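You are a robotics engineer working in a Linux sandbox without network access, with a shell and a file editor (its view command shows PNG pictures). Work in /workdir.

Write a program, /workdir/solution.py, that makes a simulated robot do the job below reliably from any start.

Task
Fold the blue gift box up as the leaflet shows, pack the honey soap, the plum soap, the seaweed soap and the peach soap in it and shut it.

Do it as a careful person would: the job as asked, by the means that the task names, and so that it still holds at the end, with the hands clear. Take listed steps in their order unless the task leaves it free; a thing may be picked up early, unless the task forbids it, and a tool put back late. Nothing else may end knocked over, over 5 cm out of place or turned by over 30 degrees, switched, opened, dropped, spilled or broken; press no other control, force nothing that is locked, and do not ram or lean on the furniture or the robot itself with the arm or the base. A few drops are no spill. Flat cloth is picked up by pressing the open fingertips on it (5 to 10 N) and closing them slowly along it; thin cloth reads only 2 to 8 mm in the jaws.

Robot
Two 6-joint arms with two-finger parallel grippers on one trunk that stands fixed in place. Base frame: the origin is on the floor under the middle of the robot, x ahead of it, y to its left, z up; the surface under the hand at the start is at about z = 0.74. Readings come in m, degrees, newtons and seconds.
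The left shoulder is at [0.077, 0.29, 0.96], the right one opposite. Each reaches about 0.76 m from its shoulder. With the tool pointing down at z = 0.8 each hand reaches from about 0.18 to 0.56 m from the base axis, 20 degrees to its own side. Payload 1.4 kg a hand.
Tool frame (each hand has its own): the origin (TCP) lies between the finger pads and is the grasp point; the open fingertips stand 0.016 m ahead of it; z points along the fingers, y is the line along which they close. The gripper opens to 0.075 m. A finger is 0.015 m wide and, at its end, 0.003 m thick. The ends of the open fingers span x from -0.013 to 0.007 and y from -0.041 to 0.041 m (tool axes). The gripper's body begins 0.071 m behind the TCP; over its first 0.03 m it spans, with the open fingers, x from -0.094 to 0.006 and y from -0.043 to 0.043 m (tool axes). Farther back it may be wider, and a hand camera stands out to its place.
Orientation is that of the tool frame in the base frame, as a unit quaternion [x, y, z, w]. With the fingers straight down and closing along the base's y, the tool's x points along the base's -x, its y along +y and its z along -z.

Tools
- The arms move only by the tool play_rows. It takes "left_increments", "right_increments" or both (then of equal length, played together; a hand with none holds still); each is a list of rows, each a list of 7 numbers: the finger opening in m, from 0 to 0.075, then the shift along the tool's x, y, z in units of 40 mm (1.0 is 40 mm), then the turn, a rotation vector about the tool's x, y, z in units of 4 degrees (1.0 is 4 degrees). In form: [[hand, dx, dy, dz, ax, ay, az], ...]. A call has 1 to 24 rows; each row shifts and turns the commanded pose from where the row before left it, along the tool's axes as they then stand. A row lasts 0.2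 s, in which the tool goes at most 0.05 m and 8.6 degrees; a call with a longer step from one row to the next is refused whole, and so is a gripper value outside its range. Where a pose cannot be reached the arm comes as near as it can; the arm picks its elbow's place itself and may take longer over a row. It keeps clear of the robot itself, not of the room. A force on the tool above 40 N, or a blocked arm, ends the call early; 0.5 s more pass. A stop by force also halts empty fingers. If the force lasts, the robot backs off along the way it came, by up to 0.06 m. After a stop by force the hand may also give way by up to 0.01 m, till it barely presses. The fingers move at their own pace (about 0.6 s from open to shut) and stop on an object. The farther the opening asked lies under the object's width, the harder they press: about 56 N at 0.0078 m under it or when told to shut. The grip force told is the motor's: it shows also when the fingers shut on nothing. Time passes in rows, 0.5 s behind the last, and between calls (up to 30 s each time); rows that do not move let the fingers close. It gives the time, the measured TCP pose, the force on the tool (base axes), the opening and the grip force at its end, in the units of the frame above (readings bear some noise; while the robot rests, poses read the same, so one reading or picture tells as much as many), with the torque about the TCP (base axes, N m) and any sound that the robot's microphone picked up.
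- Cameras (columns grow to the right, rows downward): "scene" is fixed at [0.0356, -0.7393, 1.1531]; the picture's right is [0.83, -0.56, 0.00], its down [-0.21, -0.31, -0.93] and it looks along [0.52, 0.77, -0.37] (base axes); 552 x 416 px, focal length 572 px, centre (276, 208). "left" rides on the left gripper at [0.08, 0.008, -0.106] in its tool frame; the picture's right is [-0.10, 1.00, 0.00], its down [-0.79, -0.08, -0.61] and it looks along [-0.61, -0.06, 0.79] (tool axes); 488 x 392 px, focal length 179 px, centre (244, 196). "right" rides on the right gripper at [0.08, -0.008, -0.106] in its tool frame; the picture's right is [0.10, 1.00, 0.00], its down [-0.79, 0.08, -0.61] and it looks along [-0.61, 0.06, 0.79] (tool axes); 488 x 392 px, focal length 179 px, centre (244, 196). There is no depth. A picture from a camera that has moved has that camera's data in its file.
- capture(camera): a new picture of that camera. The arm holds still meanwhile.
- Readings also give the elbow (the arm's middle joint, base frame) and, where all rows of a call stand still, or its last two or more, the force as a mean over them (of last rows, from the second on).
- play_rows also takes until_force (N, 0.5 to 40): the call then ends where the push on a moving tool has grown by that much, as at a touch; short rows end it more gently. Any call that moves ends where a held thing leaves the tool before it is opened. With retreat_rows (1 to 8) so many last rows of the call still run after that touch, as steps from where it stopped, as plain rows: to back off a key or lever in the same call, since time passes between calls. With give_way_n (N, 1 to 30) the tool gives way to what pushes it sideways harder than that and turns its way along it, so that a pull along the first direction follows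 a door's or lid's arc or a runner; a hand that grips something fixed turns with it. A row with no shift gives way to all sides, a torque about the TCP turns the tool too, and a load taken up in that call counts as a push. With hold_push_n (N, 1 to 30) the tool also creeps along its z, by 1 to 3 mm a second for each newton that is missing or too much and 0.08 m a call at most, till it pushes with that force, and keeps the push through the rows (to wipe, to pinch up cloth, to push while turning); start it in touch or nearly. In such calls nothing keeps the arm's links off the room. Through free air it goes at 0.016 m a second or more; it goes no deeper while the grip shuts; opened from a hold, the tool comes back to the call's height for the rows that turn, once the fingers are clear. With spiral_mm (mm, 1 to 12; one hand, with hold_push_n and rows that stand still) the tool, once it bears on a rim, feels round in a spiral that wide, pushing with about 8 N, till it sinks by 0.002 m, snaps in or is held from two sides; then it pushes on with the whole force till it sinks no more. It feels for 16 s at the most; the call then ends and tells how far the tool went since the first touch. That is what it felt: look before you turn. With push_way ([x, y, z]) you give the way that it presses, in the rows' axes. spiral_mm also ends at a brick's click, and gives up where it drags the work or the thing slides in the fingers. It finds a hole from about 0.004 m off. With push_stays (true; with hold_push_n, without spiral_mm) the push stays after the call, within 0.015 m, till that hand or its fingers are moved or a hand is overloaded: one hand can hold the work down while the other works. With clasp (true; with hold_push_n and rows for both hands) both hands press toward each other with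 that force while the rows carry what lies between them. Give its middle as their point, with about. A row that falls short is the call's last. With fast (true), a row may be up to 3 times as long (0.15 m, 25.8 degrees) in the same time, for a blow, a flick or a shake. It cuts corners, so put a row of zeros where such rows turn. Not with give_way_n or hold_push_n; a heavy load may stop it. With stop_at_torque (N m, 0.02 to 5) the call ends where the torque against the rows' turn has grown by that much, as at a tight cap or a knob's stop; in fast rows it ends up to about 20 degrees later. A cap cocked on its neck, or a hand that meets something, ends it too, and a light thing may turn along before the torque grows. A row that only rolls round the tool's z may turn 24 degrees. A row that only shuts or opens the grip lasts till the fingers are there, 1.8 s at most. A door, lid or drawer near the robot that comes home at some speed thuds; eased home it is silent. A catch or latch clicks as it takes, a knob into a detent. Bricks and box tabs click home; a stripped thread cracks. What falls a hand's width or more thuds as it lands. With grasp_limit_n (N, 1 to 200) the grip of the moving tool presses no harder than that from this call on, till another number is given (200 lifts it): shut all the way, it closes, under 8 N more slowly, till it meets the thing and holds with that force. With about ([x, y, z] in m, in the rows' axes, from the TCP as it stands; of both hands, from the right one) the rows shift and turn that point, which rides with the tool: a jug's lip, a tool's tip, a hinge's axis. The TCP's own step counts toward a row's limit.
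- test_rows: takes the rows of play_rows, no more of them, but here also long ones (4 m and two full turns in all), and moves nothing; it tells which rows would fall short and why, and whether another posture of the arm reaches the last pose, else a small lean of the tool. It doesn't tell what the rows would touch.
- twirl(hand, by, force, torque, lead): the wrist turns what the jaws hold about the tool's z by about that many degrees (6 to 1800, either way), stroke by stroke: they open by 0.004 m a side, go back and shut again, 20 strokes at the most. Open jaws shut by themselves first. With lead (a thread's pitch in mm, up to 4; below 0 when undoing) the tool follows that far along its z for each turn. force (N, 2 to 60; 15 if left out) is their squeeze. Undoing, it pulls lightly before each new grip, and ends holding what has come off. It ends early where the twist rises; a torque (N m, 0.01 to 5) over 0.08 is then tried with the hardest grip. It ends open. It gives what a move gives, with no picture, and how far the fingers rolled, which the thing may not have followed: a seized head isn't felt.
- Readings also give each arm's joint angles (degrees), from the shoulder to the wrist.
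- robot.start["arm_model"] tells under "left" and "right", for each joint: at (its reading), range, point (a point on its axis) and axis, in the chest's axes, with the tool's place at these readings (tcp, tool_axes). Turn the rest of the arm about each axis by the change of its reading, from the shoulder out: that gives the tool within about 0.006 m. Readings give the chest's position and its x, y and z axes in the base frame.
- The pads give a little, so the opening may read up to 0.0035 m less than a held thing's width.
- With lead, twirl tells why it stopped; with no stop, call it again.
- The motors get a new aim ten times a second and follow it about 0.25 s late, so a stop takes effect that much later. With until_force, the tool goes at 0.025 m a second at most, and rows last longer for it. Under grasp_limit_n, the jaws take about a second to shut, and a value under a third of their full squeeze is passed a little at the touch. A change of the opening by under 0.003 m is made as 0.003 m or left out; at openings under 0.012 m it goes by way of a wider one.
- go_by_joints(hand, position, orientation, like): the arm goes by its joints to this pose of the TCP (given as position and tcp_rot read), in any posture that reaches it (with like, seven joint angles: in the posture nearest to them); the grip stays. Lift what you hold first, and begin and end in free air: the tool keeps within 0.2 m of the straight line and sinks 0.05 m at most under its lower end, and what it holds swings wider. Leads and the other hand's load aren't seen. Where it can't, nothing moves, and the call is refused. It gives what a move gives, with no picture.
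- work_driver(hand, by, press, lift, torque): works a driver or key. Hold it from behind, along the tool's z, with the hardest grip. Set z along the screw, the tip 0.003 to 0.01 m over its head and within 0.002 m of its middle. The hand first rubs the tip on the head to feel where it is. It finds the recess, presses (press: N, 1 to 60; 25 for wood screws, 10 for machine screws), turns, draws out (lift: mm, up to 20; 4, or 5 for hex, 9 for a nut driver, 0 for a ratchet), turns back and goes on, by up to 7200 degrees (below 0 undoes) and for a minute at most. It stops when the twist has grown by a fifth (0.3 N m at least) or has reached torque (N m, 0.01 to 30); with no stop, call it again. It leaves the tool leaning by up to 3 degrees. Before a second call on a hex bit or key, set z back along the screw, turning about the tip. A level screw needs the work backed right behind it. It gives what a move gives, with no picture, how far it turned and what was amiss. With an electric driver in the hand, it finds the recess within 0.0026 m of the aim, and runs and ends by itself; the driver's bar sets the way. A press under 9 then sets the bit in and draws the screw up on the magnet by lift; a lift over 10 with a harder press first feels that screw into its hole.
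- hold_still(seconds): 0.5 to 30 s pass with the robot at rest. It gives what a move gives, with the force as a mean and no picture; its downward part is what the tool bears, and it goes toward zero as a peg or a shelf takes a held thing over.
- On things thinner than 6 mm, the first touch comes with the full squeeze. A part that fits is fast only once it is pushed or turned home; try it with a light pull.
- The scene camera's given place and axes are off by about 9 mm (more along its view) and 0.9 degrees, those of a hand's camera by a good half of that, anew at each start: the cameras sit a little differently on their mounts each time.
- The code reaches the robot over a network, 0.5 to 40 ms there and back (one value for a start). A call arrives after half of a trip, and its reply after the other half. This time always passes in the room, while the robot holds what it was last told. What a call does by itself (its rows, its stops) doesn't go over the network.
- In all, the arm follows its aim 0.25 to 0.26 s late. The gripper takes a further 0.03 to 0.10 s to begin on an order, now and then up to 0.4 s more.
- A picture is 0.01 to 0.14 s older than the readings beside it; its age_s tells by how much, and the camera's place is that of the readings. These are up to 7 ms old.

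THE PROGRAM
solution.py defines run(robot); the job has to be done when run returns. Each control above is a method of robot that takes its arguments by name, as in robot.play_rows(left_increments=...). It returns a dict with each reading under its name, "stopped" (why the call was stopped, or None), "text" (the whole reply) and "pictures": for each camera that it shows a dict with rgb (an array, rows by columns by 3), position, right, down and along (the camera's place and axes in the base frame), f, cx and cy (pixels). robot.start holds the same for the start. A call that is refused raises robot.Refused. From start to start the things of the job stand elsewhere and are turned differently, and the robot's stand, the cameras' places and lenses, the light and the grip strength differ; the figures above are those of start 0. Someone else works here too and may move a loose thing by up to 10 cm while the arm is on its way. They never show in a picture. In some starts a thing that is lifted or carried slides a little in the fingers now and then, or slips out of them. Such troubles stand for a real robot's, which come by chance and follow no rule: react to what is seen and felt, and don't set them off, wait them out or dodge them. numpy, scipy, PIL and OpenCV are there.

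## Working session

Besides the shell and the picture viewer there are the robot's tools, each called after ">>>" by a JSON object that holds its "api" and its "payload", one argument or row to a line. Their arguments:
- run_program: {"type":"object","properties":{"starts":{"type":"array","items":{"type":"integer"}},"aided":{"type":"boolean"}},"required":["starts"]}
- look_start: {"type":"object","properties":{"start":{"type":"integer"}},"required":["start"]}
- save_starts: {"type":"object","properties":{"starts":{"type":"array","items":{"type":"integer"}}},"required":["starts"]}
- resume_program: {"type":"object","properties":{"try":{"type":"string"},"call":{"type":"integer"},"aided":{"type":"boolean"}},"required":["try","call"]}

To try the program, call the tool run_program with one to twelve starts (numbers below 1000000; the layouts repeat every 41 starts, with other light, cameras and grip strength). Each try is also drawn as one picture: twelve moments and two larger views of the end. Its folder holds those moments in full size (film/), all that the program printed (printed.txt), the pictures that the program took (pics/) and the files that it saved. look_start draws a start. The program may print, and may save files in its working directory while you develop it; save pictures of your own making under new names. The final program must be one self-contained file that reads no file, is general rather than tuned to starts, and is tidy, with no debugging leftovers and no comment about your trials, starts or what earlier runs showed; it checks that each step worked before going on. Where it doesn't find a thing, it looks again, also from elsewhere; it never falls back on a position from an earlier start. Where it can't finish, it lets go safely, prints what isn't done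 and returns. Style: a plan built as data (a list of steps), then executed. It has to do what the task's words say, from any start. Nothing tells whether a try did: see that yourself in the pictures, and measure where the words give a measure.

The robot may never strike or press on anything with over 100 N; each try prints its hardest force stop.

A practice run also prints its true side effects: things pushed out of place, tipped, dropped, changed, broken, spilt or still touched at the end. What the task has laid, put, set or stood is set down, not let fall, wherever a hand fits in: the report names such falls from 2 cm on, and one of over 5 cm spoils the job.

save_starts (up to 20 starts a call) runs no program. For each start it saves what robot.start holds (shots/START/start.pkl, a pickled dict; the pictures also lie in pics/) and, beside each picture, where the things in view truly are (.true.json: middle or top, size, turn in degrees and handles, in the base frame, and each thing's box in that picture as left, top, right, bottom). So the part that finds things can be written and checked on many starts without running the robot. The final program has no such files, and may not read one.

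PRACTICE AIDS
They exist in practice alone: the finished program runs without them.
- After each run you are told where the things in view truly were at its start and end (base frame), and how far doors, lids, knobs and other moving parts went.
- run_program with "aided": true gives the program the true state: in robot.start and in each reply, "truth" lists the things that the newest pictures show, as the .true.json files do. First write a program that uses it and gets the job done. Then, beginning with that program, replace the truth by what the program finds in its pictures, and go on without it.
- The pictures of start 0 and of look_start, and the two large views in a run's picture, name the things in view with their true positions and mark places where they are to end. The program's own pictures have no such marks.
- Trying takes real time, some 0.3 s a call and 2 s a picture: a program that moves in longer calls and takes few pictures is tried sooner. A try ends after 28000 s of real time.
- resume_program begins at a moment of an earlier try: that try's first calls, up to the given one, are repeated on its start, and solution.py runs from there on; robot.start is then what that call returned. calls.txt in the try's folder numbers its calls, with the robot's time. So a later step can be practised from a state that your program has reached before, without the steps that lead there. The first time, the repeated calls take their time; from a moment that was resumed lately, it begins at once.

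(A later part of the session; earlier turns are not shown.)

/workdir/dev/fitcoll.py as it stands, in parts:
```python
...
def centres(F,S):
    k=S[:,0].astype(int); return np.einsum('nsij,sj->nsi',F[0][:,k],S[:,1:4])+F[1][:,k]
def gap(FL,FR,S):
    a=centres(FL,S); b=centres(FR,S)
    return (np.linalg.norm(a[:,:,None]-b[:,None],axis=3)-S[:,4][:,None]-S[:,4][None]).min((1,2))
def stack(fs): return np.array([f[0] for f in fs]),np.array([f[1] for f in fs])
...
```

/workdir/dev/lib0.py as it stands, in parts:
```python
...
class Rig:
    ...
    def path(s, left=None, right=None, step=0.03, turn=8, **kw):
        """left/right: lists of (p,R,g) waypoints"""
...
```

```bash
cd /workdir
cat > dev/core.py <<'EOF'
import math

import cv2
import numpy as np
from scipy.optimize import least_squares
from scipy.spatial.transform import Rotation


def vec(*a):
    return np.array(a, float)


def rot(axis, deg):
    x, y, z = np.asarray(axis, float) / np.linalg.norm(axis)
    k = np.array([[0, -z, y], [z, 0, -x], [-y, x, 0]])
    return np.eye(3) + sin(deg) * k + (1 - cos(deg)) * k @ k


def sin(deg):
    return math.sin(math.radians(deg))


def cos(deg):
    return math.cos(math.radians(deg))


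def rx(deg):
    return rot((1, 0, 0), deg)


def ry(deg):
    return rot((0, 1, 0), deg)


def rz(deg):
    return rot((0, 0, 1), deg)


def rotvec(R):
    return Rotation.from_matrix(R).as_rotvec()


def turned(v):
    return Rotation.from_rotvec(v).as_matrix()


def wrap(deg):
    return (deg + 180) % 360 - 180


HANDS = ('left', 'right')
SIDE = {'left': 1, 'right': -1}
OTHER = {'left': 'right', 'right': 'left'}
DOWN = np.diag([-1.0, 1.0, -1.0])
TIP = vec(0.002, 0, 0.016)
JOINTS = [0, 1, 3, 4, 5, 6]
JOINT_STIFFNESS = vec(80, 80, 80, 11, 10, 10)


class Trouble(Exception):
    """A move or a step did not go as planned."""


class Arm:
    """Kinematics of one arm."""

    def __init__(self, model, chest, chest_axes):
        self.at = np.array(model['at'])[JOINTS]
        self.range = np.array(model['range'])[JOINTS]
        self.point = np.array(model['point'])[JOINTS] @ chest_axes + chest
        self.axis = np.array(model['axis'])[JOINTS] @ chest_axes
        self.axis /= np.linalg.norm(self.axis, axis=1)[:, None]
        self.tcp = np.array(model['tcp']) @ chest_axes + chest
        self.axes = Rotation.from_matrix((np.array(model['tool_axes']) @ chest_axes).T).as_matrix()

    def forward(self, q):
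        R, t, points, axes = np.eye(3), np.zeros(3), [], []
        for point, axis, angle in zip(self.point, self.axis, q - self.at):
            points.append(R @ point + t)
            axes.append(R @ axis)
            turn = rot(axis, angle)
            t = t + R @ (point - turn @ point)
            R = R @ turn
        return R @ self.tcp + t, R @ self.axes, np.array(points), np.array(axes)

    def inverse(self, p, R, q):
        for _ in range(60):
            at, axes_at, points, axes = self.forward(q)
            error = np.r_[p - at, 0.2 * rotvec(R @ axes_at.T)]
            if np.linalg.norm(error) < 5e-5:
                break
            J = np.r_[np.cross(axes, at - points).T, 0.2 * axes.T]
            step = np.degrees(np.linalg.solve(J.T @ J + 1e-4 * np.eye(6), J.T @ error))
            q = np.clip(q + step * min(1, 15 / abs(step).max()), self.range[:, 0], self.range[:, 1])
        return q, np.linalg.norm(error)


class Way:
    """A waypoint: the tool's point `at` goes to p, turned as R, with that opening, pushing with `push`."""

    def __init__(self, p, R, grip=0.0, at=TIP, push=(0, 0, 0)):
        self.p, self.R, self.grip = np.array(p, float), R, grip
        self.at, self.push = np.array(at, float), np.array(push, float)

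    def but(self, shift=(0, 0, 0), **changes):
        return Way(**{**vars(self), 'p': self.p + shift, **changes})

    def toward(self, end, part):
        p = self.p + self.R @ (end.at - self.at)
        return Way(p + part * (end.p - p), self.R @ turned(part * rotvec(self.R.T @ end.R)),
                   end.grip, end.at, self.push + part * (end.push - self.push))


class Rig:
    """Moves both hands through waypoints and keeps track of what they were told."""

    def __init__(self, robot):
        self.robot, self.last = robot, robot.start
        chest, axes = np.array(self.last['chest position']), np.array(self.last['chest axes'])
        self.arm = {h: Arm(self.last['arm_model'][h], chest, axes) for h in HANDS}
        self.told, self.way, self.q = {}, {}, {}
        for hand in HANDS:
            self.sync(hand, min(0.075, self.opening(hand)))

    def pose(self, hand):
        return np.array(self.last[hand + '_position']), Rotation.from_quat(self.last[hand + '_tcp_rot']).as_matrix()

    def joints(self, hand):
        return np.array(self.last[hand + '_joint angles'])[JOINTS]

    def opening(self, hand):
        return self.last[hand + '_grip_width']

    def point(self, hand):
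        p, R = self.pose(hand)
        return p + R @ self.way[hand].at

    def sync(self, hand, grip):
        p, R = self.told[hand] = self.pose(hand)
        self.q[hand] = self.joints(hand)
        self.way[hand] = Way(p + R @ TIP, R, grip)

    def aim(self, hand, way):
        """The pose to ask for, so that the soft joints push as the waypoint says."""
        arm, p = self.arm[hand], way.p - way.R @ way.at
        q, error = arm.inverse(p, way.R, self.q[hand])
        if error > 1e-3:
            raise Trouble('the %s hand cannot reach %s' % (hand, way.p.round(3)))
        self.q[hand] = q
        if not way.push.any():
            return p, way.R
        a, A, points, axes = arm.forward(q)
        b, B = arm.forward(q + np.degrees(np.cross(axes, way.p - points) @ way.push / JOINT_STIFFNESS))[:2]
        return p + b - a, B @ A.T @ way.R

    def push(self, hand):
        """The force of the tool, from how far its joints trail their aim."""
        arm, q = self.arm[hand], self.joints(hand)
        a, A, points, axes = arm.forward(q)
        (p, R), (told_p, told_R) = self.pose(hand), self.told[hand]
        lag = np.radians(arm.inverse(a + told_p - p, told_R @ R.T @ A, q)[0] - q)
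        weight = vec(1, 1, 1, 4, 4, 4)
        levers = np.cross(axes, a + A @ self.way[hand].at - points)
        return np.linalg.lstsq(levers * weight[:, None], weight * JOINT_STIFFNESS * lag, rcond=None)[0]

    def move(self, ways, step=0.03, turn=8, newton=3.0, **options):
        """Plays lists of waypoints, by hand, side by side. step, turn and newton limit the change per row."""
        ways = {h: w if isinstance(w, list) else [w] for h, w in ways.items()}
        told, now, rows = dict(self.told), dict(self.way), {h: [] for h in ways}
        for k in range(max(map(len, ways.values()))):
            ends = {h: w[min(k, len(w) - 1)] for h, w in ways.items()}
            count = 1
            for h, end in ends.items():
                start = now[h].toward(end, 0)
                count = max(count, np.linalg.norm(end.p - start.p) / step, np.linalg.norm(end.push - start.push) / newton,
                            np.degrees(np.linalg.norm(rotvec(start.R.T @ end.R))) / turn)
            count = math.ceil(count - 1e-6)
            for i in range(1, count + 1):
                aims = {h: self.aim(h, now[h].toward(end, i / count)) for h, end in ends.items()}
                parts = math.ceil(max(max(np.linalg.norm(p - told[h][0]) / 0.048, 1,
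                                          np.degrees(np.linalg.norm(rotvec(told[h][1].T @ R))) / 8.4)
                                      for h, (p, R) in aims.items()))
                for h, (p, R) in aims.items():
                    shift, spin, axes = (p - told[h][0]) / parts, rotvec(told[h][1].T @ R) / parts, told[h][1]
                    for _ in range(parts):
                        rows[h].append([float(ends[h].grip), *(axes.T @ shift / 0.04), *(np.degrees(spin) / 4)])
                        axes = axes @ turned(spin)
                    told[h] = p, R
            now.update(ends)
        self.told, self.way = told, now
        for i in range(0, len(next(iter(rows.values()))), 24):
            self.last = self.robot.play_rows(**{h + '_increments': r[i:i + 24] for h, r in rows.items()}, **options)
            if self.last['stopped'] or 'out of reach' in self.last['text']:
                for h in ways:
                    self.sync(h, now[h].grip)
                raise Trouble('a move ended early: %s' % (self.last['stopped'] or 'out of reach'))

EOF
cat > dev/devtail.py <<'EOF'

# ---------------------------------------------------------------- development only
import builtins, pickle, base64, traceback
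np.set_printoptions(precision=4, suppress=True, linewidth=200)
_LOG = open('log.txt', 'w')
def print(*a, **k): builtins.print(*a, file=_LOG, flush=True)
class Proxy:
    def __init__(s, r, n): s._r = r; s.n = n; s.start = r.start; s.Refused = r.Refused; s.T = {}; s.note(r.start)
    def note(s, rep):
        for t in rep.get('truth', []) or []: s.T[t['name'].replace('blue gift ', '').replace('box ', '')] = t
        for l in rep['text'].split('\n'):
            if not l.startswith(('t:', 'left_', 'right_', 'chest', 'taken', 'left joints allow', 'right joints allow', 'every row')): print('   NOTE', s.n, l[:150])
    def __getattr__(s, k):
        def call(**a):
            rep = getattr(s._r, k)(**a); s.n += 1; s.note(rep); return rep
        return call
def show(job, h, tag=''):
    g = job.rig; w = g.way[h]
    print(' t%.0f' % g.last['t'], tag, h[0], (job.local(w.p) * 1000).round(), 'err', ((g.point(h) - w.p) * 1000).round(), 'F', g.push(h).round(1), 'g%.1f' % (g.opening(h) * 1000))
def angles(job, tag='', cams=('scene',)):
    for c in cams: job.rig.robot.capture(camera=c)
    T = job.rig.robot.T; short = lambda k: ''.join(w[0] for w in k.split())
    print('  #%d' % job.rig.robot.n, tag, ' '.join('%s=%.0f' % (short(k), t['now']) for k, t in sorted(T.items()) if 'now' in t and abs(t['now']) > 1), T['box']['centre'], T['box']['yaw'], T['box']['tilt'] or '')
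def plain(o):
    if isinstance(o, Way): return ('Way', plain(vars(o)))
    if isinstance(o, dict): return {k: plain(v) for k, v in o.items()}
    if isinstance(o, np.ndarray): return ('arr', o.tolist())
    if isinstance(o, (list, tuple)): return (type(o).__name__, [plain(v) for v in o])
    if isinstance(o, np.generic): return o.item()
    return o
def unplain(o):
    if isinstance(o, dict): return {k: unplain(v) for k, v in o.items()}
    if isinstance(o, tuple): return Way(**unplain(o[1])) if o[0] == 'Way' else np.array(o[1]) if o[0] == 'arr' else {'list': list, 'tuple': tuple}[o[0]](unplain(v) for v in o[1])
    return o
def run(robot):
    st = unplain(pickle.loads(base64.b64decode(STATE))) if STATE else None
    r = Proxy(robot, st['n'] if st else 0)
    if st: r.start = {**st['last'], 'arm_model': st['model'], 'pictures': {}}; r.T = st['T']
    job = Job(r); g = job.rig; states = {}; first = 0
    if st: g.told, g.way, g.q = st['rig']; vars(job).update(st['job']); first = st['k']
    for k, (name, action, *args) in enumerate(PLAN):
        if k < first: continue
        if k >= STOP: break
        keep = {a: b for a, b in g.last.items() if a not in ('pictures', 'truth', 'arm_model')}
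        states[k] = plain(dict(n=r.n, k=k, last=keep, model=r.start['arm_model'], T=r.T, rig=(g.told, g.way, g.q), job={a: b for a, b in vars(job).items() if a not in ('rig', 'shots')}))
        pickle.dump(states, open('states.pkl', 'wb'))
        print('STEP', k, name, '#%d' % r.n)
        try: action(job, *args)
        except Exception as e:
            print('FAILED', repr(e)); print(''.join(traceback.format_exc().splitlines(True)[1:-1]) if not isinstance(e, Trouble) else [(f.name, f.line[:70]) for f in traceback.extract_tb(e.__traceback__)[1:-1]][:2]); angles(job, 'end', ('scene', 'left', 'right')); return
    else: k += 1
    keep = {a: b for a, b in g.last.items() if a not in ('pictures', 'truth', 'arm_model')}
    states[k] = plain(dict(n=r.n, k=k, last=keep, model=r.start['arm_model'], T=r.T, rig=(g.told, g.way, g.q), job={a: b for a, b in vars(job).items() if a not in ('rig', 'shots')}))
    pickle.dump(states, open('states.pkl', 'wb'))
EOF
cat > dev/mk.py <<'EOF'
"""mk.py [try step] [stop=N]: builds the development solution.py"""
import sys, glob, pickle, base64, os
a = [x for x in sys.argv[1:] if '=' not in x]; kw = dict(x.split('=') for x in sys.argv[1:] if '=' in x)
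state = ''
if a:
    d = sorted(glob.glob('/workdir/runs/*'))[-1] if a[0] == 'last' else sorted(glob.glob('/workdir/runs/%s*' % a[0]))[0]
    st = pickle.load(open(d + '/states.pkl', 'rb'))[int(a[1])]; state = base64.b64encode(pickle.dumps(st)).decode()
    print('resume', os.path.basename(d), 'call', st['n'])
parts = kw.get('parts', 'core,steps').split(',')
src = '\n'.join(open('/workdir/dev/%s.py' % p).read() for p in parts + ['devtail']) + '\nSTATE = %r\nSTOP = %s\n' % (state, kw.get('stop', 99))
compile(src, 's', 'exec'); open('/workdir/solution.py', 'w').write(src)
EOF
cat > dev/log <<'EOF'
#!/bin/bash
cd /workdir; for d in $(ls -d runs/* | tail -${1:-1}); do [ -n "$1" ] && echo "== $d"; cat $d/log.txt; done
EOF
chmod +x dev/log
python3 -c "
import pickle; s=pickle.load(open('shots/1/start.pkl','rb')); print([k for k in s]); print(s['chest axes'], s['chest position'])"
```

```text
['stopped', 'text', 't', 'left_position', 'left_tcp_rot', 'left_ft_force', 'left_ft_torque', 'left_grip_width', 'left_gripper_force', 'left_joint angles', 'left_elbow', 'right_position', 'right_tcp_rot', 'right_ft_force', 'right_ft_torque', 'right_grip_width', 'right_gripper_force', 'right_joint angles', 'right_elbow', 'chest position', 'chest axes', 'pictures', 'arm_model']
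[[1.0, 0.0, 0.0], [0.0, 1.0, 0.0], [0.0, 0.0, 1.0]] [0.0, -0.0, 0.9601]
```

```bash
cd /workdir && cat > dev/model.py <<'EOF'

# The box. Its frame: origin under the middle of the base, x toward the lid, y along the creases of the long walls.
BOARD = 0.749
CARD = 0.002
DEPTH, WIDTH, WALL = 0.056, 0.096, 0.06
MIRROR = np.diag([1.0, -1.0, 1.0])


def both_sides(half):
    return half + [(x, -y) for x, y in reversed(half)]


def make_panels():
    """name: (parent, a point of its crease, the way from the crease into the panel, outline), all as the blank lies flat."""
    panels = {
        'base': (None, (0, 0), (1, 0), both_sides([(-0.056, 0.096), (0.056, 0.096)])),
        'front': ('base', (-0.056, 0), (-1, 0), both_sides([(-0.1156, 0.0935), (-0.056, 0.0935)])),
        'back': ('base', (0.056, 0), (1, 0), both_sides([(0.056, 0.0935), (0.116, 0.0935)])),
        'lid': ('back', (0.116, 0), (1, 0), both_sides([(0.116, 0.0878), (0.2257, 0.0878)])),
        'tuck': ('lid', (0.2257, 0), (1, 0), both_sides([(0.2257, 0.085), (0.279, 0.07)])),
    }
    for side, s in SIDE.items():
        for name, parent, y, outline in (
                ('outer', 'base', 0.096, [(-0.056, 0.096), (-0.056, 0.156), (0.056, 0.156), (0.056, 0.096)]),
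                ('top', side + ' outer', 0.156, [(-0.056, 0.156), (-0.056, 0.1606), (0.056, 0.1606), (0.056, 0.156)]),
                ('inner', side + ' top', 0.1606, [(-0.053, 0.1606), (-0.053, 0.2195), (0.053, 0.2195), (0.053, 0.1606)]),
                ('front ear', 'front', 0.0935, [(-0.058, 0.0935), (-0.06, 0.1425), (-0.1, 0.1425), (-0.113, 0.12), (-0.115, 0.0935)]),
                ('back ear', 'back', 0.0935, [(0.058, 0.0935), (0.06, 0.1425), (0.1, 0.1425), (0.113, 0.12), (0.115, 0.0935)]),
                ('wing', 'lid', 0.0878, [(0.12, 0.0878), (0.135, 0.125), (0.15, 0.135), (0.195, 0.135), (0.21, 0.125), (0.222, 0.0878)])):
            panels[side + ' ' + name] = (parent, (0, s * y), (0, s), [(a, s * b) for a, b in outline])
    return panels


PANELS = make_panels()


def panel_frames(folds):
    """Where each panel stands in the box's frame, as (R, t), with the creases folded by these angles."""
    frames = {}
    for name, (parent, crease, outward, _) in PANELS.items():
        if parent is None:
            frames[name] = np.eye(3), np.zeros(3)
            continue
        R, t = frames[parent]
        point, turn = vec(*crease, CARD / 2), rot((outward[1], -outward[0], 0), folds.get(name, 0))
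        frames[name] = R @ turn, t + R @ (point - turn @ point)
    return frames

EOF
cat > dev/dry.py <<'EOF'
"""dry.py [first step] [last step] : follows the waypoints ideally and reports tight spots"""
import sys, pickle; sys.path.insert(0, '/workdir/dev')
import numpy as np
from fitcoll import frames, gap, stack, centres
SP = np.load('/workdir/dev/spheres.npy'); SP[SP[:, 0] == 3, 4] += .006
kw = dict(x.split('=') for x in sys.argv[1:] if '=' in x); a = [int(x) for x in sys.argv[1:] if '=' not in x]
exec('\n'.join(open('/workdir/dev/%s.py' % p).read() for p in ('core', 'model', 'steps')))
import cv2
def cloud(g, h):
    P = []; N = []
    for s in (1, -1):
        for d in np.linspace(0.022, .087, 8):
            for x in np.linspace(.007, -.003 - 1.045 * d, 6):
                for y in (g / 2, g / 2 + .003 + .27 * d * (1 - .5 * (.007 - x) / .1)): P.append((x, s * y, .016 - d)); N.append('finger')
    for x in np.linspace(-.094, .006, 6):
        for y in np.linspace(-.047, .047, 7):
            for z in (-.071, -.1): P.append((x, y, z)); N.append('palm')
    for x in (-.014, .014):
        for y in (-.014, .014):
            for z in (-.014, .014): P.append((.085 + x, y + .008 * SIDE[h], -.11 + z)); N.append('cam')
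    for x in np.linspace(0, .08, 6): P.append((x, 0, -.105)); N.append('rod')
    return np.array(P), N
def panel_dist(P, folds):
    out = {}
    for n, (R, t) in panel_frames(folds).items():
        L = (P - t) @ R; poly = (np.array(PANELS[n][3]) * 1000).astype(np.float32)
        d = np.array([max(0, -cv2.pointPolygonTest(poly, (float(x * 1000), float(y * 1000)), True)) for x, y in L[:, :2]]) / 1000
        out[n] = np.hypot(d, L[:, 2] - .001)
    return out
class Dry(Rig):
    def move(s, ways, **k):
        ways = {h: w if isinstance(w, list) else [w] for h, w in ways.items()}; bad = {}
        def note(key, v, lim):
            if v < lim: bad[key] = min(bad.get(key, 999), round(v))
        for k in range(max(map(len, ways.values()))):
            ends = {h: w[min(k, len(w) - 1)] for h, w in ways.items()}
            for f in (.25, .5, .75, 1):
                now = {h: s.way[h].toward(ends[h], f) if h in ends else s.way[h] for h in HANDS}; F = {}
                for h, w in now.items():
                    q, e = s.arm[h].inverse(w.p - w.R @ w.at, w.R, s.q[h]); s.q[h] = q; F[h] = stack([frames(h, q)])
                    if h not in ends: continue
                    r = s.arm[h].range; m = np.minimum(q - r[:, 0], r[:, 1] - q)
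                    note(h[0] + ' IK', -e * 1000, -1); note('%s J%d' % (h[0], m.argmin() + 1), m.min(), 10)
                    P, N = cloud(w.grip, h); P = (P - w.at) @ w.R.T + w.p; C = centres(F[h], SP)[0][SP[:, 0] < 3]
                    rad = np.r_[np.zeros(len(P)), SP[SP[:, 0] < 3, 4]]; P = np.r_[P, C]; N = N + ['wrist'] * len(C)
                    z = (P[:, 2] - rad - BOARD) * 1000; z[np.array(N) == 'finger'] += 22; note(h[0] + ' low ' + N[z.argmin()], z.min(), 25)
                    note(h[0] + ' near', (P[:, 0] - rad)[P[:, 2] < .88].min() * 1000 if (P[:, 2] < .88).any() else 999, 175)
                    for n, d in panel_dist((P - job.origin) @ job.axes, job.folds).items():
                        d = (d - rad) * 1000; i = d.argmin()
                        if panel_frames(job.folds)[n][0][2, 2] < .99: note('%s %s/%s' % (h[0], N[i], n), d[i], 8)
                note('GAP', gap(F['left'], F['right'], SP)[0] * 1000, 25)
            s.way.update(ends)
        if bad and a[0] <= K: f = sys._getframe(1); print('   ', f.f_code.co_name, f.f_lineno - OFF, bad)
    def point(s, h): return s.way[h].p
    def push(s, h): return s.way[h].push
    def opening(s, h): return s.way[h].grip if h in s.way else .075
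OFF = sum(open('/workdir/dev/%s.py' % p).read().count('\n') + 1 for p in ('core', 'model'))
class R: start = pickle.load(open('/workdir/shots/0/start.pkl', 'rb')); T = None
Rig = Dry
def show(*a, **k): pass
def angles(*a, **k): pass
job = Job(R()); job.origin = vec(float(kw.get('x', .39)), float(kw.get('y', 0)), BOARD); job.axes = rz(float(kw.get('yaw', 0))); a += [0, 99][len(a):]
for K, (name, action, *args) in enumerate(PLAN):
    if K > a[1]: break
    if K >= a[0]: print(K, name)
    action(job, *args)
EOF
cat > dev/steps.py <<'EOF'
def lean(out=0, forward=0, yaw=0):
    """A left hand's turn: its body leans outward, its tip points forward, its slanted flank is turned inward."""
    return ry(-forward) @ rx(-out) @ rz(-yaw) @ DOWN


FORWARD, INWARD, UP = vec(1, 0, 0), vec(0, -1, 0), vec(0, 0, 1)


class Job:
    def __init__(self, robot):
        self.rig = Rig(robot)
        self.origin, self.axes, self.folds = vec(0, 0, 0), np.eye(3), {}

    def way(self, hand, p, R, grip=0.0, at=TIP, push=(0, 0, 0)):
        """A waypoint in the box's frame, given as for the left hand and mirrored for the right."""
        M = np.eye(3) if hand == 'left' else MIRROR
        return Way(self.origin + self.axes @ M @ p, self.axes @ M @ R @ M, grip, M @ at, self.axes @ M @ push)

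    def local(self, p):
        return (p - self.origin) @ self.axes

    def move(self, hand, ways, **options):
        self.rig.move({hand: ways}, **options)

    def locate(self, tag='', cams=('scene',), **expected):
        self.folds.update({k.replace('_', ' '): v for k, v in expected.items()})
        if self.rig.robot.T is None: return
        angles(self, tag, cams)
        b = self.rig.robot.T['box']
        self.origin, self.axes = vec(*b['centre'][:2], BOARD), rz(b['yaw'] + 90)


def press(job, hand, p, R, force=18, side=(0, 0)):
    spot = job.way(hand, (*p, CARD), R)
    job.move(hand, [spot.but(0.07 * UP - 0.04 * spot.R[:, 2]), spot.but(0.015 * UP)])
    job.move(hand, [spot, job.way(hand, (*p, CARD), R, push=(*side, -force))], step=0.005)


def back_off(job, hand, by=0.07, up=0.03):
    now = job.rig.way[hand].but(push=(0, 0, 0))
    job.move(hand, [now, now.but(up * UP - by * now.R[:, 2])], newton=6)


def park(job, hand):
    job.move(hand, job.way(hand, (-0.06, 0.23, 0.13), lean(20, 10, 30)))


def swing(job, hand, crease, inward, angle, radius, R, along=0.0, across=0.0, grip=0.0, at=TIP, normal=UP):
    """The waypoint at a flap's face, pushing toward its crease (along) and onto its face (across)."""
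    radial = -cos(angle) * inward + sin(angle) * normal
    tangent = sin(angle) * inward + cos(angle) * normal
    return job.way(hand, crease + radius * radial, R, grip, at, across * tangent - along * radial)


def pry(job, hand, crease, inward, radius, grips, top=50):
    """Lifts a flat flap by friction on its edge."""
    rig = job.rig
    for R, force in grips * 4:
        at = min((vec(x, y, 0.016) for x in (-0.003, 0.007) for y in (-0.003, 0.003)), key=lambda c: R @ c @ (UP - 0.5 * inward))

        def flat(gap, z, forward, down):
            return job.way(hand, crease - (radius + gap) * inward + z * UP, R, 0, at, forward * inward - down * UP)

        def reach():
            return np.linalg.norm(rig.point(hand) - job.way(hand, crease, R).p)

        job.move(hand, [flat(0.02, 0.05, 0, 0), flat(0.015, 0.012, 0, 0)])
        job.move(hand, [flat(0.015, 0, 0, 0), flat(0.015, 0, 0, 5), flat(-0.01, -0.003, 1, 5), flat(0, 0, force, 3)], step=0.005)
        start = reach(); out = [round((start - radius) * 1000)]
        for angles_ in ((2, 4, 6, 8), (10, 12, 14, 16), (18, 20, 22, 24, 26, 28), range(32, top + 1, 4)):
            if reach() < max(start, radius - 0.002) - 0.009:
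                break
            job.move(hand, [swing(job, hand, crease, inward, a, radius, R, force, 1.5, at=at) for a in angles_], newton=2)
            out.append(round((reach() - radius) * 1000))
        held = reach() > start - 0.009 and len(out) == 5
        print('   pry', out, held)
        angle = top if held else 25
        job.move(hand, [swing(job, hand, crease, inward, a, radius + d, R, at=at) for a, d in ((angle, 0.005), (angle - 10, 0.025))])
        if held:
            return
    raise Trouble('a flap would not lift')


def drag(job):
    if job.rig.robot.T is None: return
    job.locate()
    ways = {h: job.way(h, (0.02, 0.075, CARD), lean(22)) for h in HANDS}
    shift = vec(0.39 - 0.027, 0.04, BOARD) - job.origin
    job.rig.move({h: w.but(0.015 * UP) for h, w in ways.items()})
    job.rig.move({h: [w, w.but(push=(0, 0, -5))] for h, w in ways.items()}, step=0.005)
    job.rig.move({h: [w.but(shift, push=(-2.5, 0, -5)), w.but(shift, push=(0, 0, -3)), w.but(shift + 0.06 * UP)] for h, w in ways.items()}, step=0.01)
    job.locate()


def pry_wing(job):
    park(job, 'right')
    press(job, 'left', (0.16, 0.03), lean(30, 25, 30), side=(0, -2))
    pry(job, 'right', vec(0.16, 0.0878, 0), INWARD, 0.047, [(lean(-5, 20), 4.5), (lean(-12, 8, -45), 4.5)])
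    job.locate(right_wing=20)
    back_off(job, 'left')


def raise_back(job):
    hand = 'right'
    press(job, 'left', (-0.01, 0.06), lean(42, 10, 75))
    R = lean(52, 10, 0)
    job.move(hand, [job.way(hand, p, R) for p in ((0.145, 0.17, 0.04), (0.145, 0.155, 0.01))])
    job.move(hand, [job.way(hand, (0.145, y, 0), R, push=(0, 0, -f)) for y, f in ((0.155, 0), (0.15, 2), (0.1, 2))], step=0.008)
    show(job, hand); job.locate('under')
    for angle in (15, 30, 60, 90):
        R = lean(np.interp(angle, (0, 90), (52, 50)), np.interp(angle, (0, 90), (10, -10)), np.interp(angle, (10, 80), (0, 90)))
        job.move(hand, swing(job, hand, vec(DEPTH, np.interp(angle, (15, 40), (0.095, 0.07)), 0), -FORWARD, angle, np.interp(angle, (15, 60), (0.089, 0.075)), R, 0, 1.5), step=0.015)
        show(job, hand); job.locate(angle, back=angle)
    job.move(hand, [swing(job, hand, vec(DEPTH, 0.07, 0), -FORWARD, a, 0.075, R) for a in (65, 40)])
    job.locate('rel', back=46)


def flatten_back(job):
    hand = 'right'
    back_off(job, 'left')
    press(job, 'left', (0.0, 0.17), lean(30, 0, 20))
    R = lean(45, -10, 90)
    def arc(angles_, f):
        job.move(hand, [swing(job, hand, vec(DEPTH, 0.06, 0), -FORWARD, a, np.interp(a, (60, 100), (0.075, 0.055)), R, 0, f) for a in angles_], step=0.015)
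        show(job, hand)
    arc((60, 80, 100, 120, 135), 2); job.locate(135, back=135)
    for top in (150, 165, 180):
        arc(range(top - 45, top + 1, 15), 2.5); job.locate(top, back=top)
        arc(range(top - 15, 59, -15), 0); job.locate('rel', back=90)
    back_off(job, hand)


PLAN = [('drag', drag), ('pry wing', pry_wing), ('raise back', raise_back), ('flatten back', flatten_back)]
EOF
python3 dev/dry.py y=.04
```

```text
0 drag
1 pry wing
   pry [0, 0, 0, 0, 0] True
2 raise back
    move 23 {'l low cam': 18}
    move 23 {'r low palm': 16, 'r finger/right wing': 0}
    move 23 {'r low palm': 22, 'r finger/right wing': 1}
    move 23 {'r finger/right wing': 1}
    move 23 {'r finger/right wing': 7}
    move 23 {'r finger/lid': 6, 'r finger/right wing': 0, 'r palm/right wing': 2}
    move 23 {'r finger/lid': 2, 'r palm/tuck': 0, 'r finger/right wing': 2, 'r palm/right wing': 2}
3 flatten back
    move 23 {'l low cam': 18}
    move 23 {'r finger/lid': 1, 'r finger/right wing': 0, 'r palm/right wing': 2}
    move 23 {'r finger/lid': 0, 'r finger/back': 0, 'r finger/right wing': 1}
    move 23 {'r palm/lid': 0, 'r palm/tuck': 0, 'r palm/right wing': 0, 'r finger/lid': 0, 'r finger/right wing': 0, 'r finger/back': 1, 'r finger/tuck': 5, 'r wrist/right wing': -9, 'r low cam': 21, 'r palm/right back ear': 8}
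    move 23 {'r low cam': 24}
    move 23 {'r palm/lid': 0, 'r palm/tuck': 0, 'r palm/right wing': 0, 'r finger/back': 3, 'r finger/lid': 0, 'r finger/tuck': 3, 'r finger/right wing': 0, 'r wrist/right wing': -16, 'r low cam': 7, 'r palm/right back ear': 1}
    move 23 {'r low cam': 10}
```

```bash
cd /workdir && python3 - <<'EOF'
s=open('dev/steps.py').read()
s=s.replace("R = lean(52, 10, 0)","R = lean(47, 10, 0)").replace("lean(42, 10, 75)","lean(38, 10, 60)")
s=s.replace("R = lean(np.interp(angle, (0, 90), (52, 50)), np.interp(angle, (0, 90), (10, -10)), np.interp(angle, (10, 80), (0, 90)))","R = lean(55, np.interp(angle, (0, 90), (10, -5)))")
s=s.replace("(0.095, 0.07)), 0)","(0.095, 0.075)), 0)").replace("vec(DEPTH, 0.07, 0), -FORWARD, a, 0.075, R) for a in (65, 40)","vec(DEPTH, 0.075, 0), -FORWARD, a, 0.075, R) for a in (65, 40)")
s=s.replace("R = lean(45, -10, 90)","R = lean(50, -5)").replace("vec(DEPTH, 0.06, 0)","vec(DEPTH, 0.072, 0)")
s=s.replace("job.locate('rel', back=90)","job.locate('rel')").replace("job.locate(135, back=135)","job.locate(135)").replace("job.locate(top, back=top)","job.locate(top)").replace("    press(job, 'left', (0.0, 0.17), lean(30, 0, 20))\n","    press(job, 'left', (0.0, 0.17), lean(30, 0, 20)); job.folds['back'] = 0\n")
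open('dev/steps.py','w').write(s)
s=open('dev/dry.py').read()
s=s.replace("f = sys._getframe(1);","f = sys._getframe(1); f = f.f_back if f.f_code.co_name == 'move' else f;")
open('dev/dry.py','w').write(s)
s=open('dev/mk.py').read().replace("'core,steps'","'core,model,steps'"); open('dev/mk.py','w').write(s)
EOF
python3 dev/dry.py y=.04 && python3 dev/mk.py
```

```text
0 drag
1 pry wing
   pry [0, 0, 0, 0, 0] True
2 raise back
    raise_back 108 {'r low palm': 24, 'r finger/right wing': 0}
    raise_back 112 {'r finger/right wing': 1}
    raise_back 112 {'r finger/right wing': 0}
    raise_back 112 {'r finger/right wing': 1}
    raise_back 112 {'r finger/lid': 1, 'r finger/right wing': 0}
    raise_back 114 {'r finger/lid': 5, 'r finger/right wing': 5}
3 flatten back
    arc 124 {'r low palm': 11}
    arc 124 {'r low palm': 15}
```

>>> {"api": "run_program", "payload": {
  "starts": [1],
  "aided": true
}}

```text
start 1: the program ran to its end; ended at 26 s after 16 calls; force stops 0; side effects: gift box lid is still touched; picture: runs/026_start1/film.png
truly, at the start (base frame, m): blue gift box middle [0.444, 0.04, 0.75], turned -90.0 degrees; honey soap middle [0.33, 0.335, 0.758], turned -41.0 degrees; blue gift box inside top [0.448, 0.04, 0.751], turned -90.0 degrees; plum soap middle [0.526, -0.326, 0.758], turned 73.0 degrees; seaweed soap middle [0.388, 0.405, 0.758], turned 166.0 degrees; peach soap middle [0.44, -0.282, 0.758], turned 54.0 degrees; blue gift box left front ear middle [0.36, 0.158, 0.75], turned to -0.0 degrees (shut 90.0, open 0.0); blue gift box left wall top middle [0.444, 0.198, 0.75], turned to -0.0 degrees (shut 90.0, open 0.0); blue gift box left inner wall middle [0.444, 0.23, 0.75], turned to -0.0 degrees (shut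 90.0, open 0.0); blue gift box left outer wall middle [0.444, 0.166, 0.75], turned to 0.0 degrees (shut 90.0, open 0.0); blue gift box front wall middle [0.358, 0.04, 0.75], turned to 0.0 degrees (shut 90.0, open 0.0); blue gift box right front ear middle [0.36, -0.078, 0.75], turned to -0.0 degrees (shut 90.0, open 0.0); blue gift box left back ear middle [0.528, 0.158, 0.75], turned to 0.0 degrees (shut 90.0, open 0.0); blue gift box right outer wall middle [0.444, -0.086, 0.75], turned to 0.0 degrees (shut 90.0, open 0.0); blue gift box back wall middle [0.53, 0.04, 0.75], turned to -0.0 degrees (shut 90.0, open 0.0); blue gift box right wall top middle [0.444, -0.118, 0.75], turned to -0.0 degrees (shut 90.0, open 0.0)
truly, at the end (base frame, m): blue gift box middle [0.391, 0.041, 0.75], turned -90.0 degrees; honey soap middle [0.33, 0.335, 0.758], turned -41.0 degrees; blue gift box inside top [0.395, 0.041, 0.751], turned -90.0 degrees; plum soap middle [0.526, -0.326, 0.758], turned 73.0 degrees; seaweed soap middle [0.388, 0.405, 0.758], turned 166.0 degrees; peach soap middle [0.44, -0.282, 0.758], turned 54.0 degrees; blue gift box lid middle [0.562, 0.041, 0.75], turned to 0.0 degrees (shut 90.0, open 0.0); blue gift box right lid wing middle [0.564, -0.069, 0.75], turned to 0.0 degrees (shut 90.0, open 0.0); gift box work board middle [0.528, 0.04, 0.744], turned -90.0 degrees; blue gift box left lid wing middle [0.563, 0.151, 0.75], turned to 0.1 degrees (shut 90.0, open 0.0); blue gift box back wall middle [0.477, 0.041, 0.75], turned to -0.0 degrees (shut 90.0, open 0.0); blue gift box right back ear middle [0.476, -0.077, 0.75], turned to 0.0 degrees (shut 90.0, open 0.0); blue gift box left back ear middle [0.476, 0.159, 0.75], turned to 0.1 degrees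 (shut 90.0, open 0.0); blue gift box tuck flap middle [0.644, 0.041, 0.75], turned to 0.0 degrees (shut 90.0, open 0.0); blue gift box right wall top middle [0.391, -0.118, 0.75], turned to -0.0 degrees (shut 90.0, open 0.0); blue gift box right outer wall middle [0.391, -0.085, 0.75], turned to -0.0 degrees (shut 90.0, open 0.0)
truly, parts that move: blue gift box left front ear turns from 90 (shut) to 0 (open) degrees: -0 at the start, -0 to 0.1 on the way, 0.1 at the end; blue gift box left wall top turns from 90 (shut) to 0 (open) degrees: -0 at the start, -0 to -0 on the way, 0 at the end; blue gift box left inner wall turns from 90 (shut) to 0 (open) degrees: -0 at the start, -0 to -0 on the way, 0 at the end; blue gift box left outer wall turns from 90 (shut) to 0 (open) degrees: 0 at the start, 0 to 0 on the way, 0 at the end; blue gift box front wall turns from 90 (shut) to 0 (open) degrees: 0 at the start, 0 to 0.1 on the way, 0.1 at the end; blue gift box right front ear turns from 90 (shut) to 0 (open) degrees: -0 at the start, -0 to 0.1 on the way, 0.1 at the end; blue gift box left back ear turns from 90 (shut) to 0 (open) degrees: 0 at the start, 0 to 0.1 on the way, 0.1 at the end; blue gift box right outer wall turns from 90 (shut) to 0 (open) degrees: 0 at the start, 0 to 0 on the way, -0 at the end
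```

```bash
cd /workdir && dev/log
```

```text
STEP 0 drag #0
  #1   [0.444, 0.04, 0.75] -90.0 
  #5   [0.39, 0.041, 0.75] -90.0 
STEP 1 pry wing #5
   pry [-1, -29] False
FAILED Trouble('the right hand cannot reach [ 0.55  -0.092  0.747]')
[('pry_wing', "pry(job, 'right', vec(0.16, 0.0878, 0), INWARD, 0.047, [(lean(-5, 20),"), ('pry', 'job.move(hand, [flat(0.015, 0, 0, 0), flat(0.015, 0, 0, 5), flat(-0.01')]
  #16 end  [0.391, 0.041, 0.75] -90.0 
```

```bash
cd /workdir && cat > dev/x_pry.py <<'EOF'
def trial(job, hand, crease, inward, radius, R, force, top):
    rig = job.rig
    at = min((vec(x, y, 0.016) for x in (-0.003, 0.007) for y in (-0.003, 0.003)), key=lambda c: R @ c @ (UP - 0.5 * inward))
    def flat(gap, z, forward, down): return job.way(hand, crease - (radius + gap) * inward + z * UP, R, 0, at, forward * inward - down * UP)
    def reach(): return np.linalg.norm(rig.point(hand) - job.way(hand, crease, R).p)
    try:
        job.move(hand, [flat(0.02, 0.03, 0, 0), flat(0.015, 0.012, 0, 0)])
        job.move(hand, [flat(0.015, 0, 0, 0), flat(0.015, 0, 0, 5), flat(-0.01, -0.003, 1, 5), flat(0, 0, force, 3)], step=0.005)
        start = reach(); out = 0
        if start > radius - 0.009:
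            for angles_ in ((2, 4, 6), range(8, top + 1, 2)):
                out += 1
                job.move(hand, [swing(job, hand, crease, inward, a, radius, R, force, 1.0, at=at) for a in angles_], newton=2)
                if reach() < start - 0.009: break
            else: out = 9
        job.move(hand, [swing(job, hand, crease, inward, top, radius + d, R, at=at) for d in (0.005, 0.02)])
        return out
    except Trouble as e:
        job.move(hand, rig.way[hand].but(0.03 * UP, push=(0, 0, 0))); return 'x'
def stats(job, crease, inward, radius, top, variants):
    for v in variants:
        print('  ', v, [[trial(job, 'right', crease, inward, radius, lean(*v), f, top) for _ in range(2)] for f in (4.5, 7.5)])
    job.locate(); back_off(job, 'left'); back_off(job, 'right', 0.03, 0.05)
def t_front(job):
    job.locate(); park(job, 'right')
    press(job, 'left', (0.0, -0.04), lean(48, 0, 20), side=(-2, 0))
    stats(job, vec(-0.056, 0.05, 0), FORWARD, 0.0596, 12, [(28, -5, 90), (28, -12, 90), (15, -10, 135), (15, -18, 135), (5, -16, 155), (12, -6, 90), (28, -14, 60)])
    park(job, 'left'); park(job, 'right')
def t_drag(job):
    if job.rig.robot.T is None: return
    if job.origin[0] < 0.38: return
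    ways = {h: job.way(h, (0.02, 0.075, CARD), lean(22)) for h in HANDS}
    shift = vec(0.37 - 0.021 - job.origin[0], 0, 0)
    job.rig.move({h: [w.but(0.06 * UP), w.but(0.015 * UP)] for h, w in ways.items()})
    job.rig.move({h: [w, w.but(push=(0, 0, -5))] for h, w in ways.items()}, step=0.005)
    job.rig.move({h: [w.but(shift, push=(-2.5, 0, -5)), w.but(shift, push=(0, 0, -3)), w.but(shift + 0.06 * UP)] for h, w in ways.items()}, step=0.01)
    job.locate()
SIDEV = [(-5, 20, 0), (-12, 20, 0), (3, 25, 0), (-15, 5, -80), (-22, 10, -80), (-16, 20, -80), (-14, 12, -45), (-15, 15, 40)]
def t_wing(job):
    park(job, 'right')
    press(job, 'left', (0.16, 0.03), lean(35, 20, 30), side=(0, -2))
    stats(job, vec(0.16, 0.0878, 0), INWARD, 0.047, 12, SIDEV)
def t_side(job):
    park(job, 'right')
    press(job, 'left', (0.0, 0.0), lean(38, 0, 30), side=(0, -2))
    stats(job, vec(0.0, 0.158, 0), INWARD, 0.0615, 24, SIDEV)
PLAN = [('front', t_front), ('drag', t_drag), ('wing', t_wing), ('side', t_side)]
EOF
sed -i "s/for p in ('core', 'model', 'steps')))/for p in ['core', 'model', 'steps'] + ([kw['x_']] if 'x_' in kw else [])))/" dev/dry.py
python3 dev/dry.py x=.37 y=0 x_=x_pry | grep -v "^   (" | cut -c1-100 | sort | uniq -c | sort -k2 | awk '{$1="";print}' | head -40; python3 dev/mk.py parts=core,model,steps,x_pry
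```

```text
 trial 141 {'r near': 147}
 trial 141 {'r near': 149}
 trial 141 {'r near': 154}
 trial 141 {'r near': 164}
 trial 141 {'r near': 167}
 trial 142 {'GAP': 23}
 trial 142 {'GAP': 24}
 trial 142 {'r near': 150}
 trial 142 {'r near': 155}
 trial 142 {'r near': 167}
 trial 147 {'r near': 165}
 trial 147 {'r near': 166}
 trial 147 {'r near': 170}
 trial 150 {'r near': 147}
 trial 150 {'r near': 152}
 0 front
 1 drag
 2 wing
 3 side
```

```bash
cd /workdir; ls dev runs 2>/dev/null
```

```text
dev:
coll.pkl
core.py
des.py
devtail.py
dry.py
e1.py
fitcoll.py
kin.py
lib0.py
lib1.py
log
mk.py
model.py
sheet.py
spheres.npy
steps.py
x_pry.py

runs:
003_start1
004_start1
005_start1
006_start1
007_start1
008_start1
009_start1
010_start1
011_start1
012_start1
013_start1
014_start1
015_start1
016_start1
017_start1
018_start1
019_start1
020_start1
021_start1
022_start1
023_start1
024_start1
025_start1
026_start1
```

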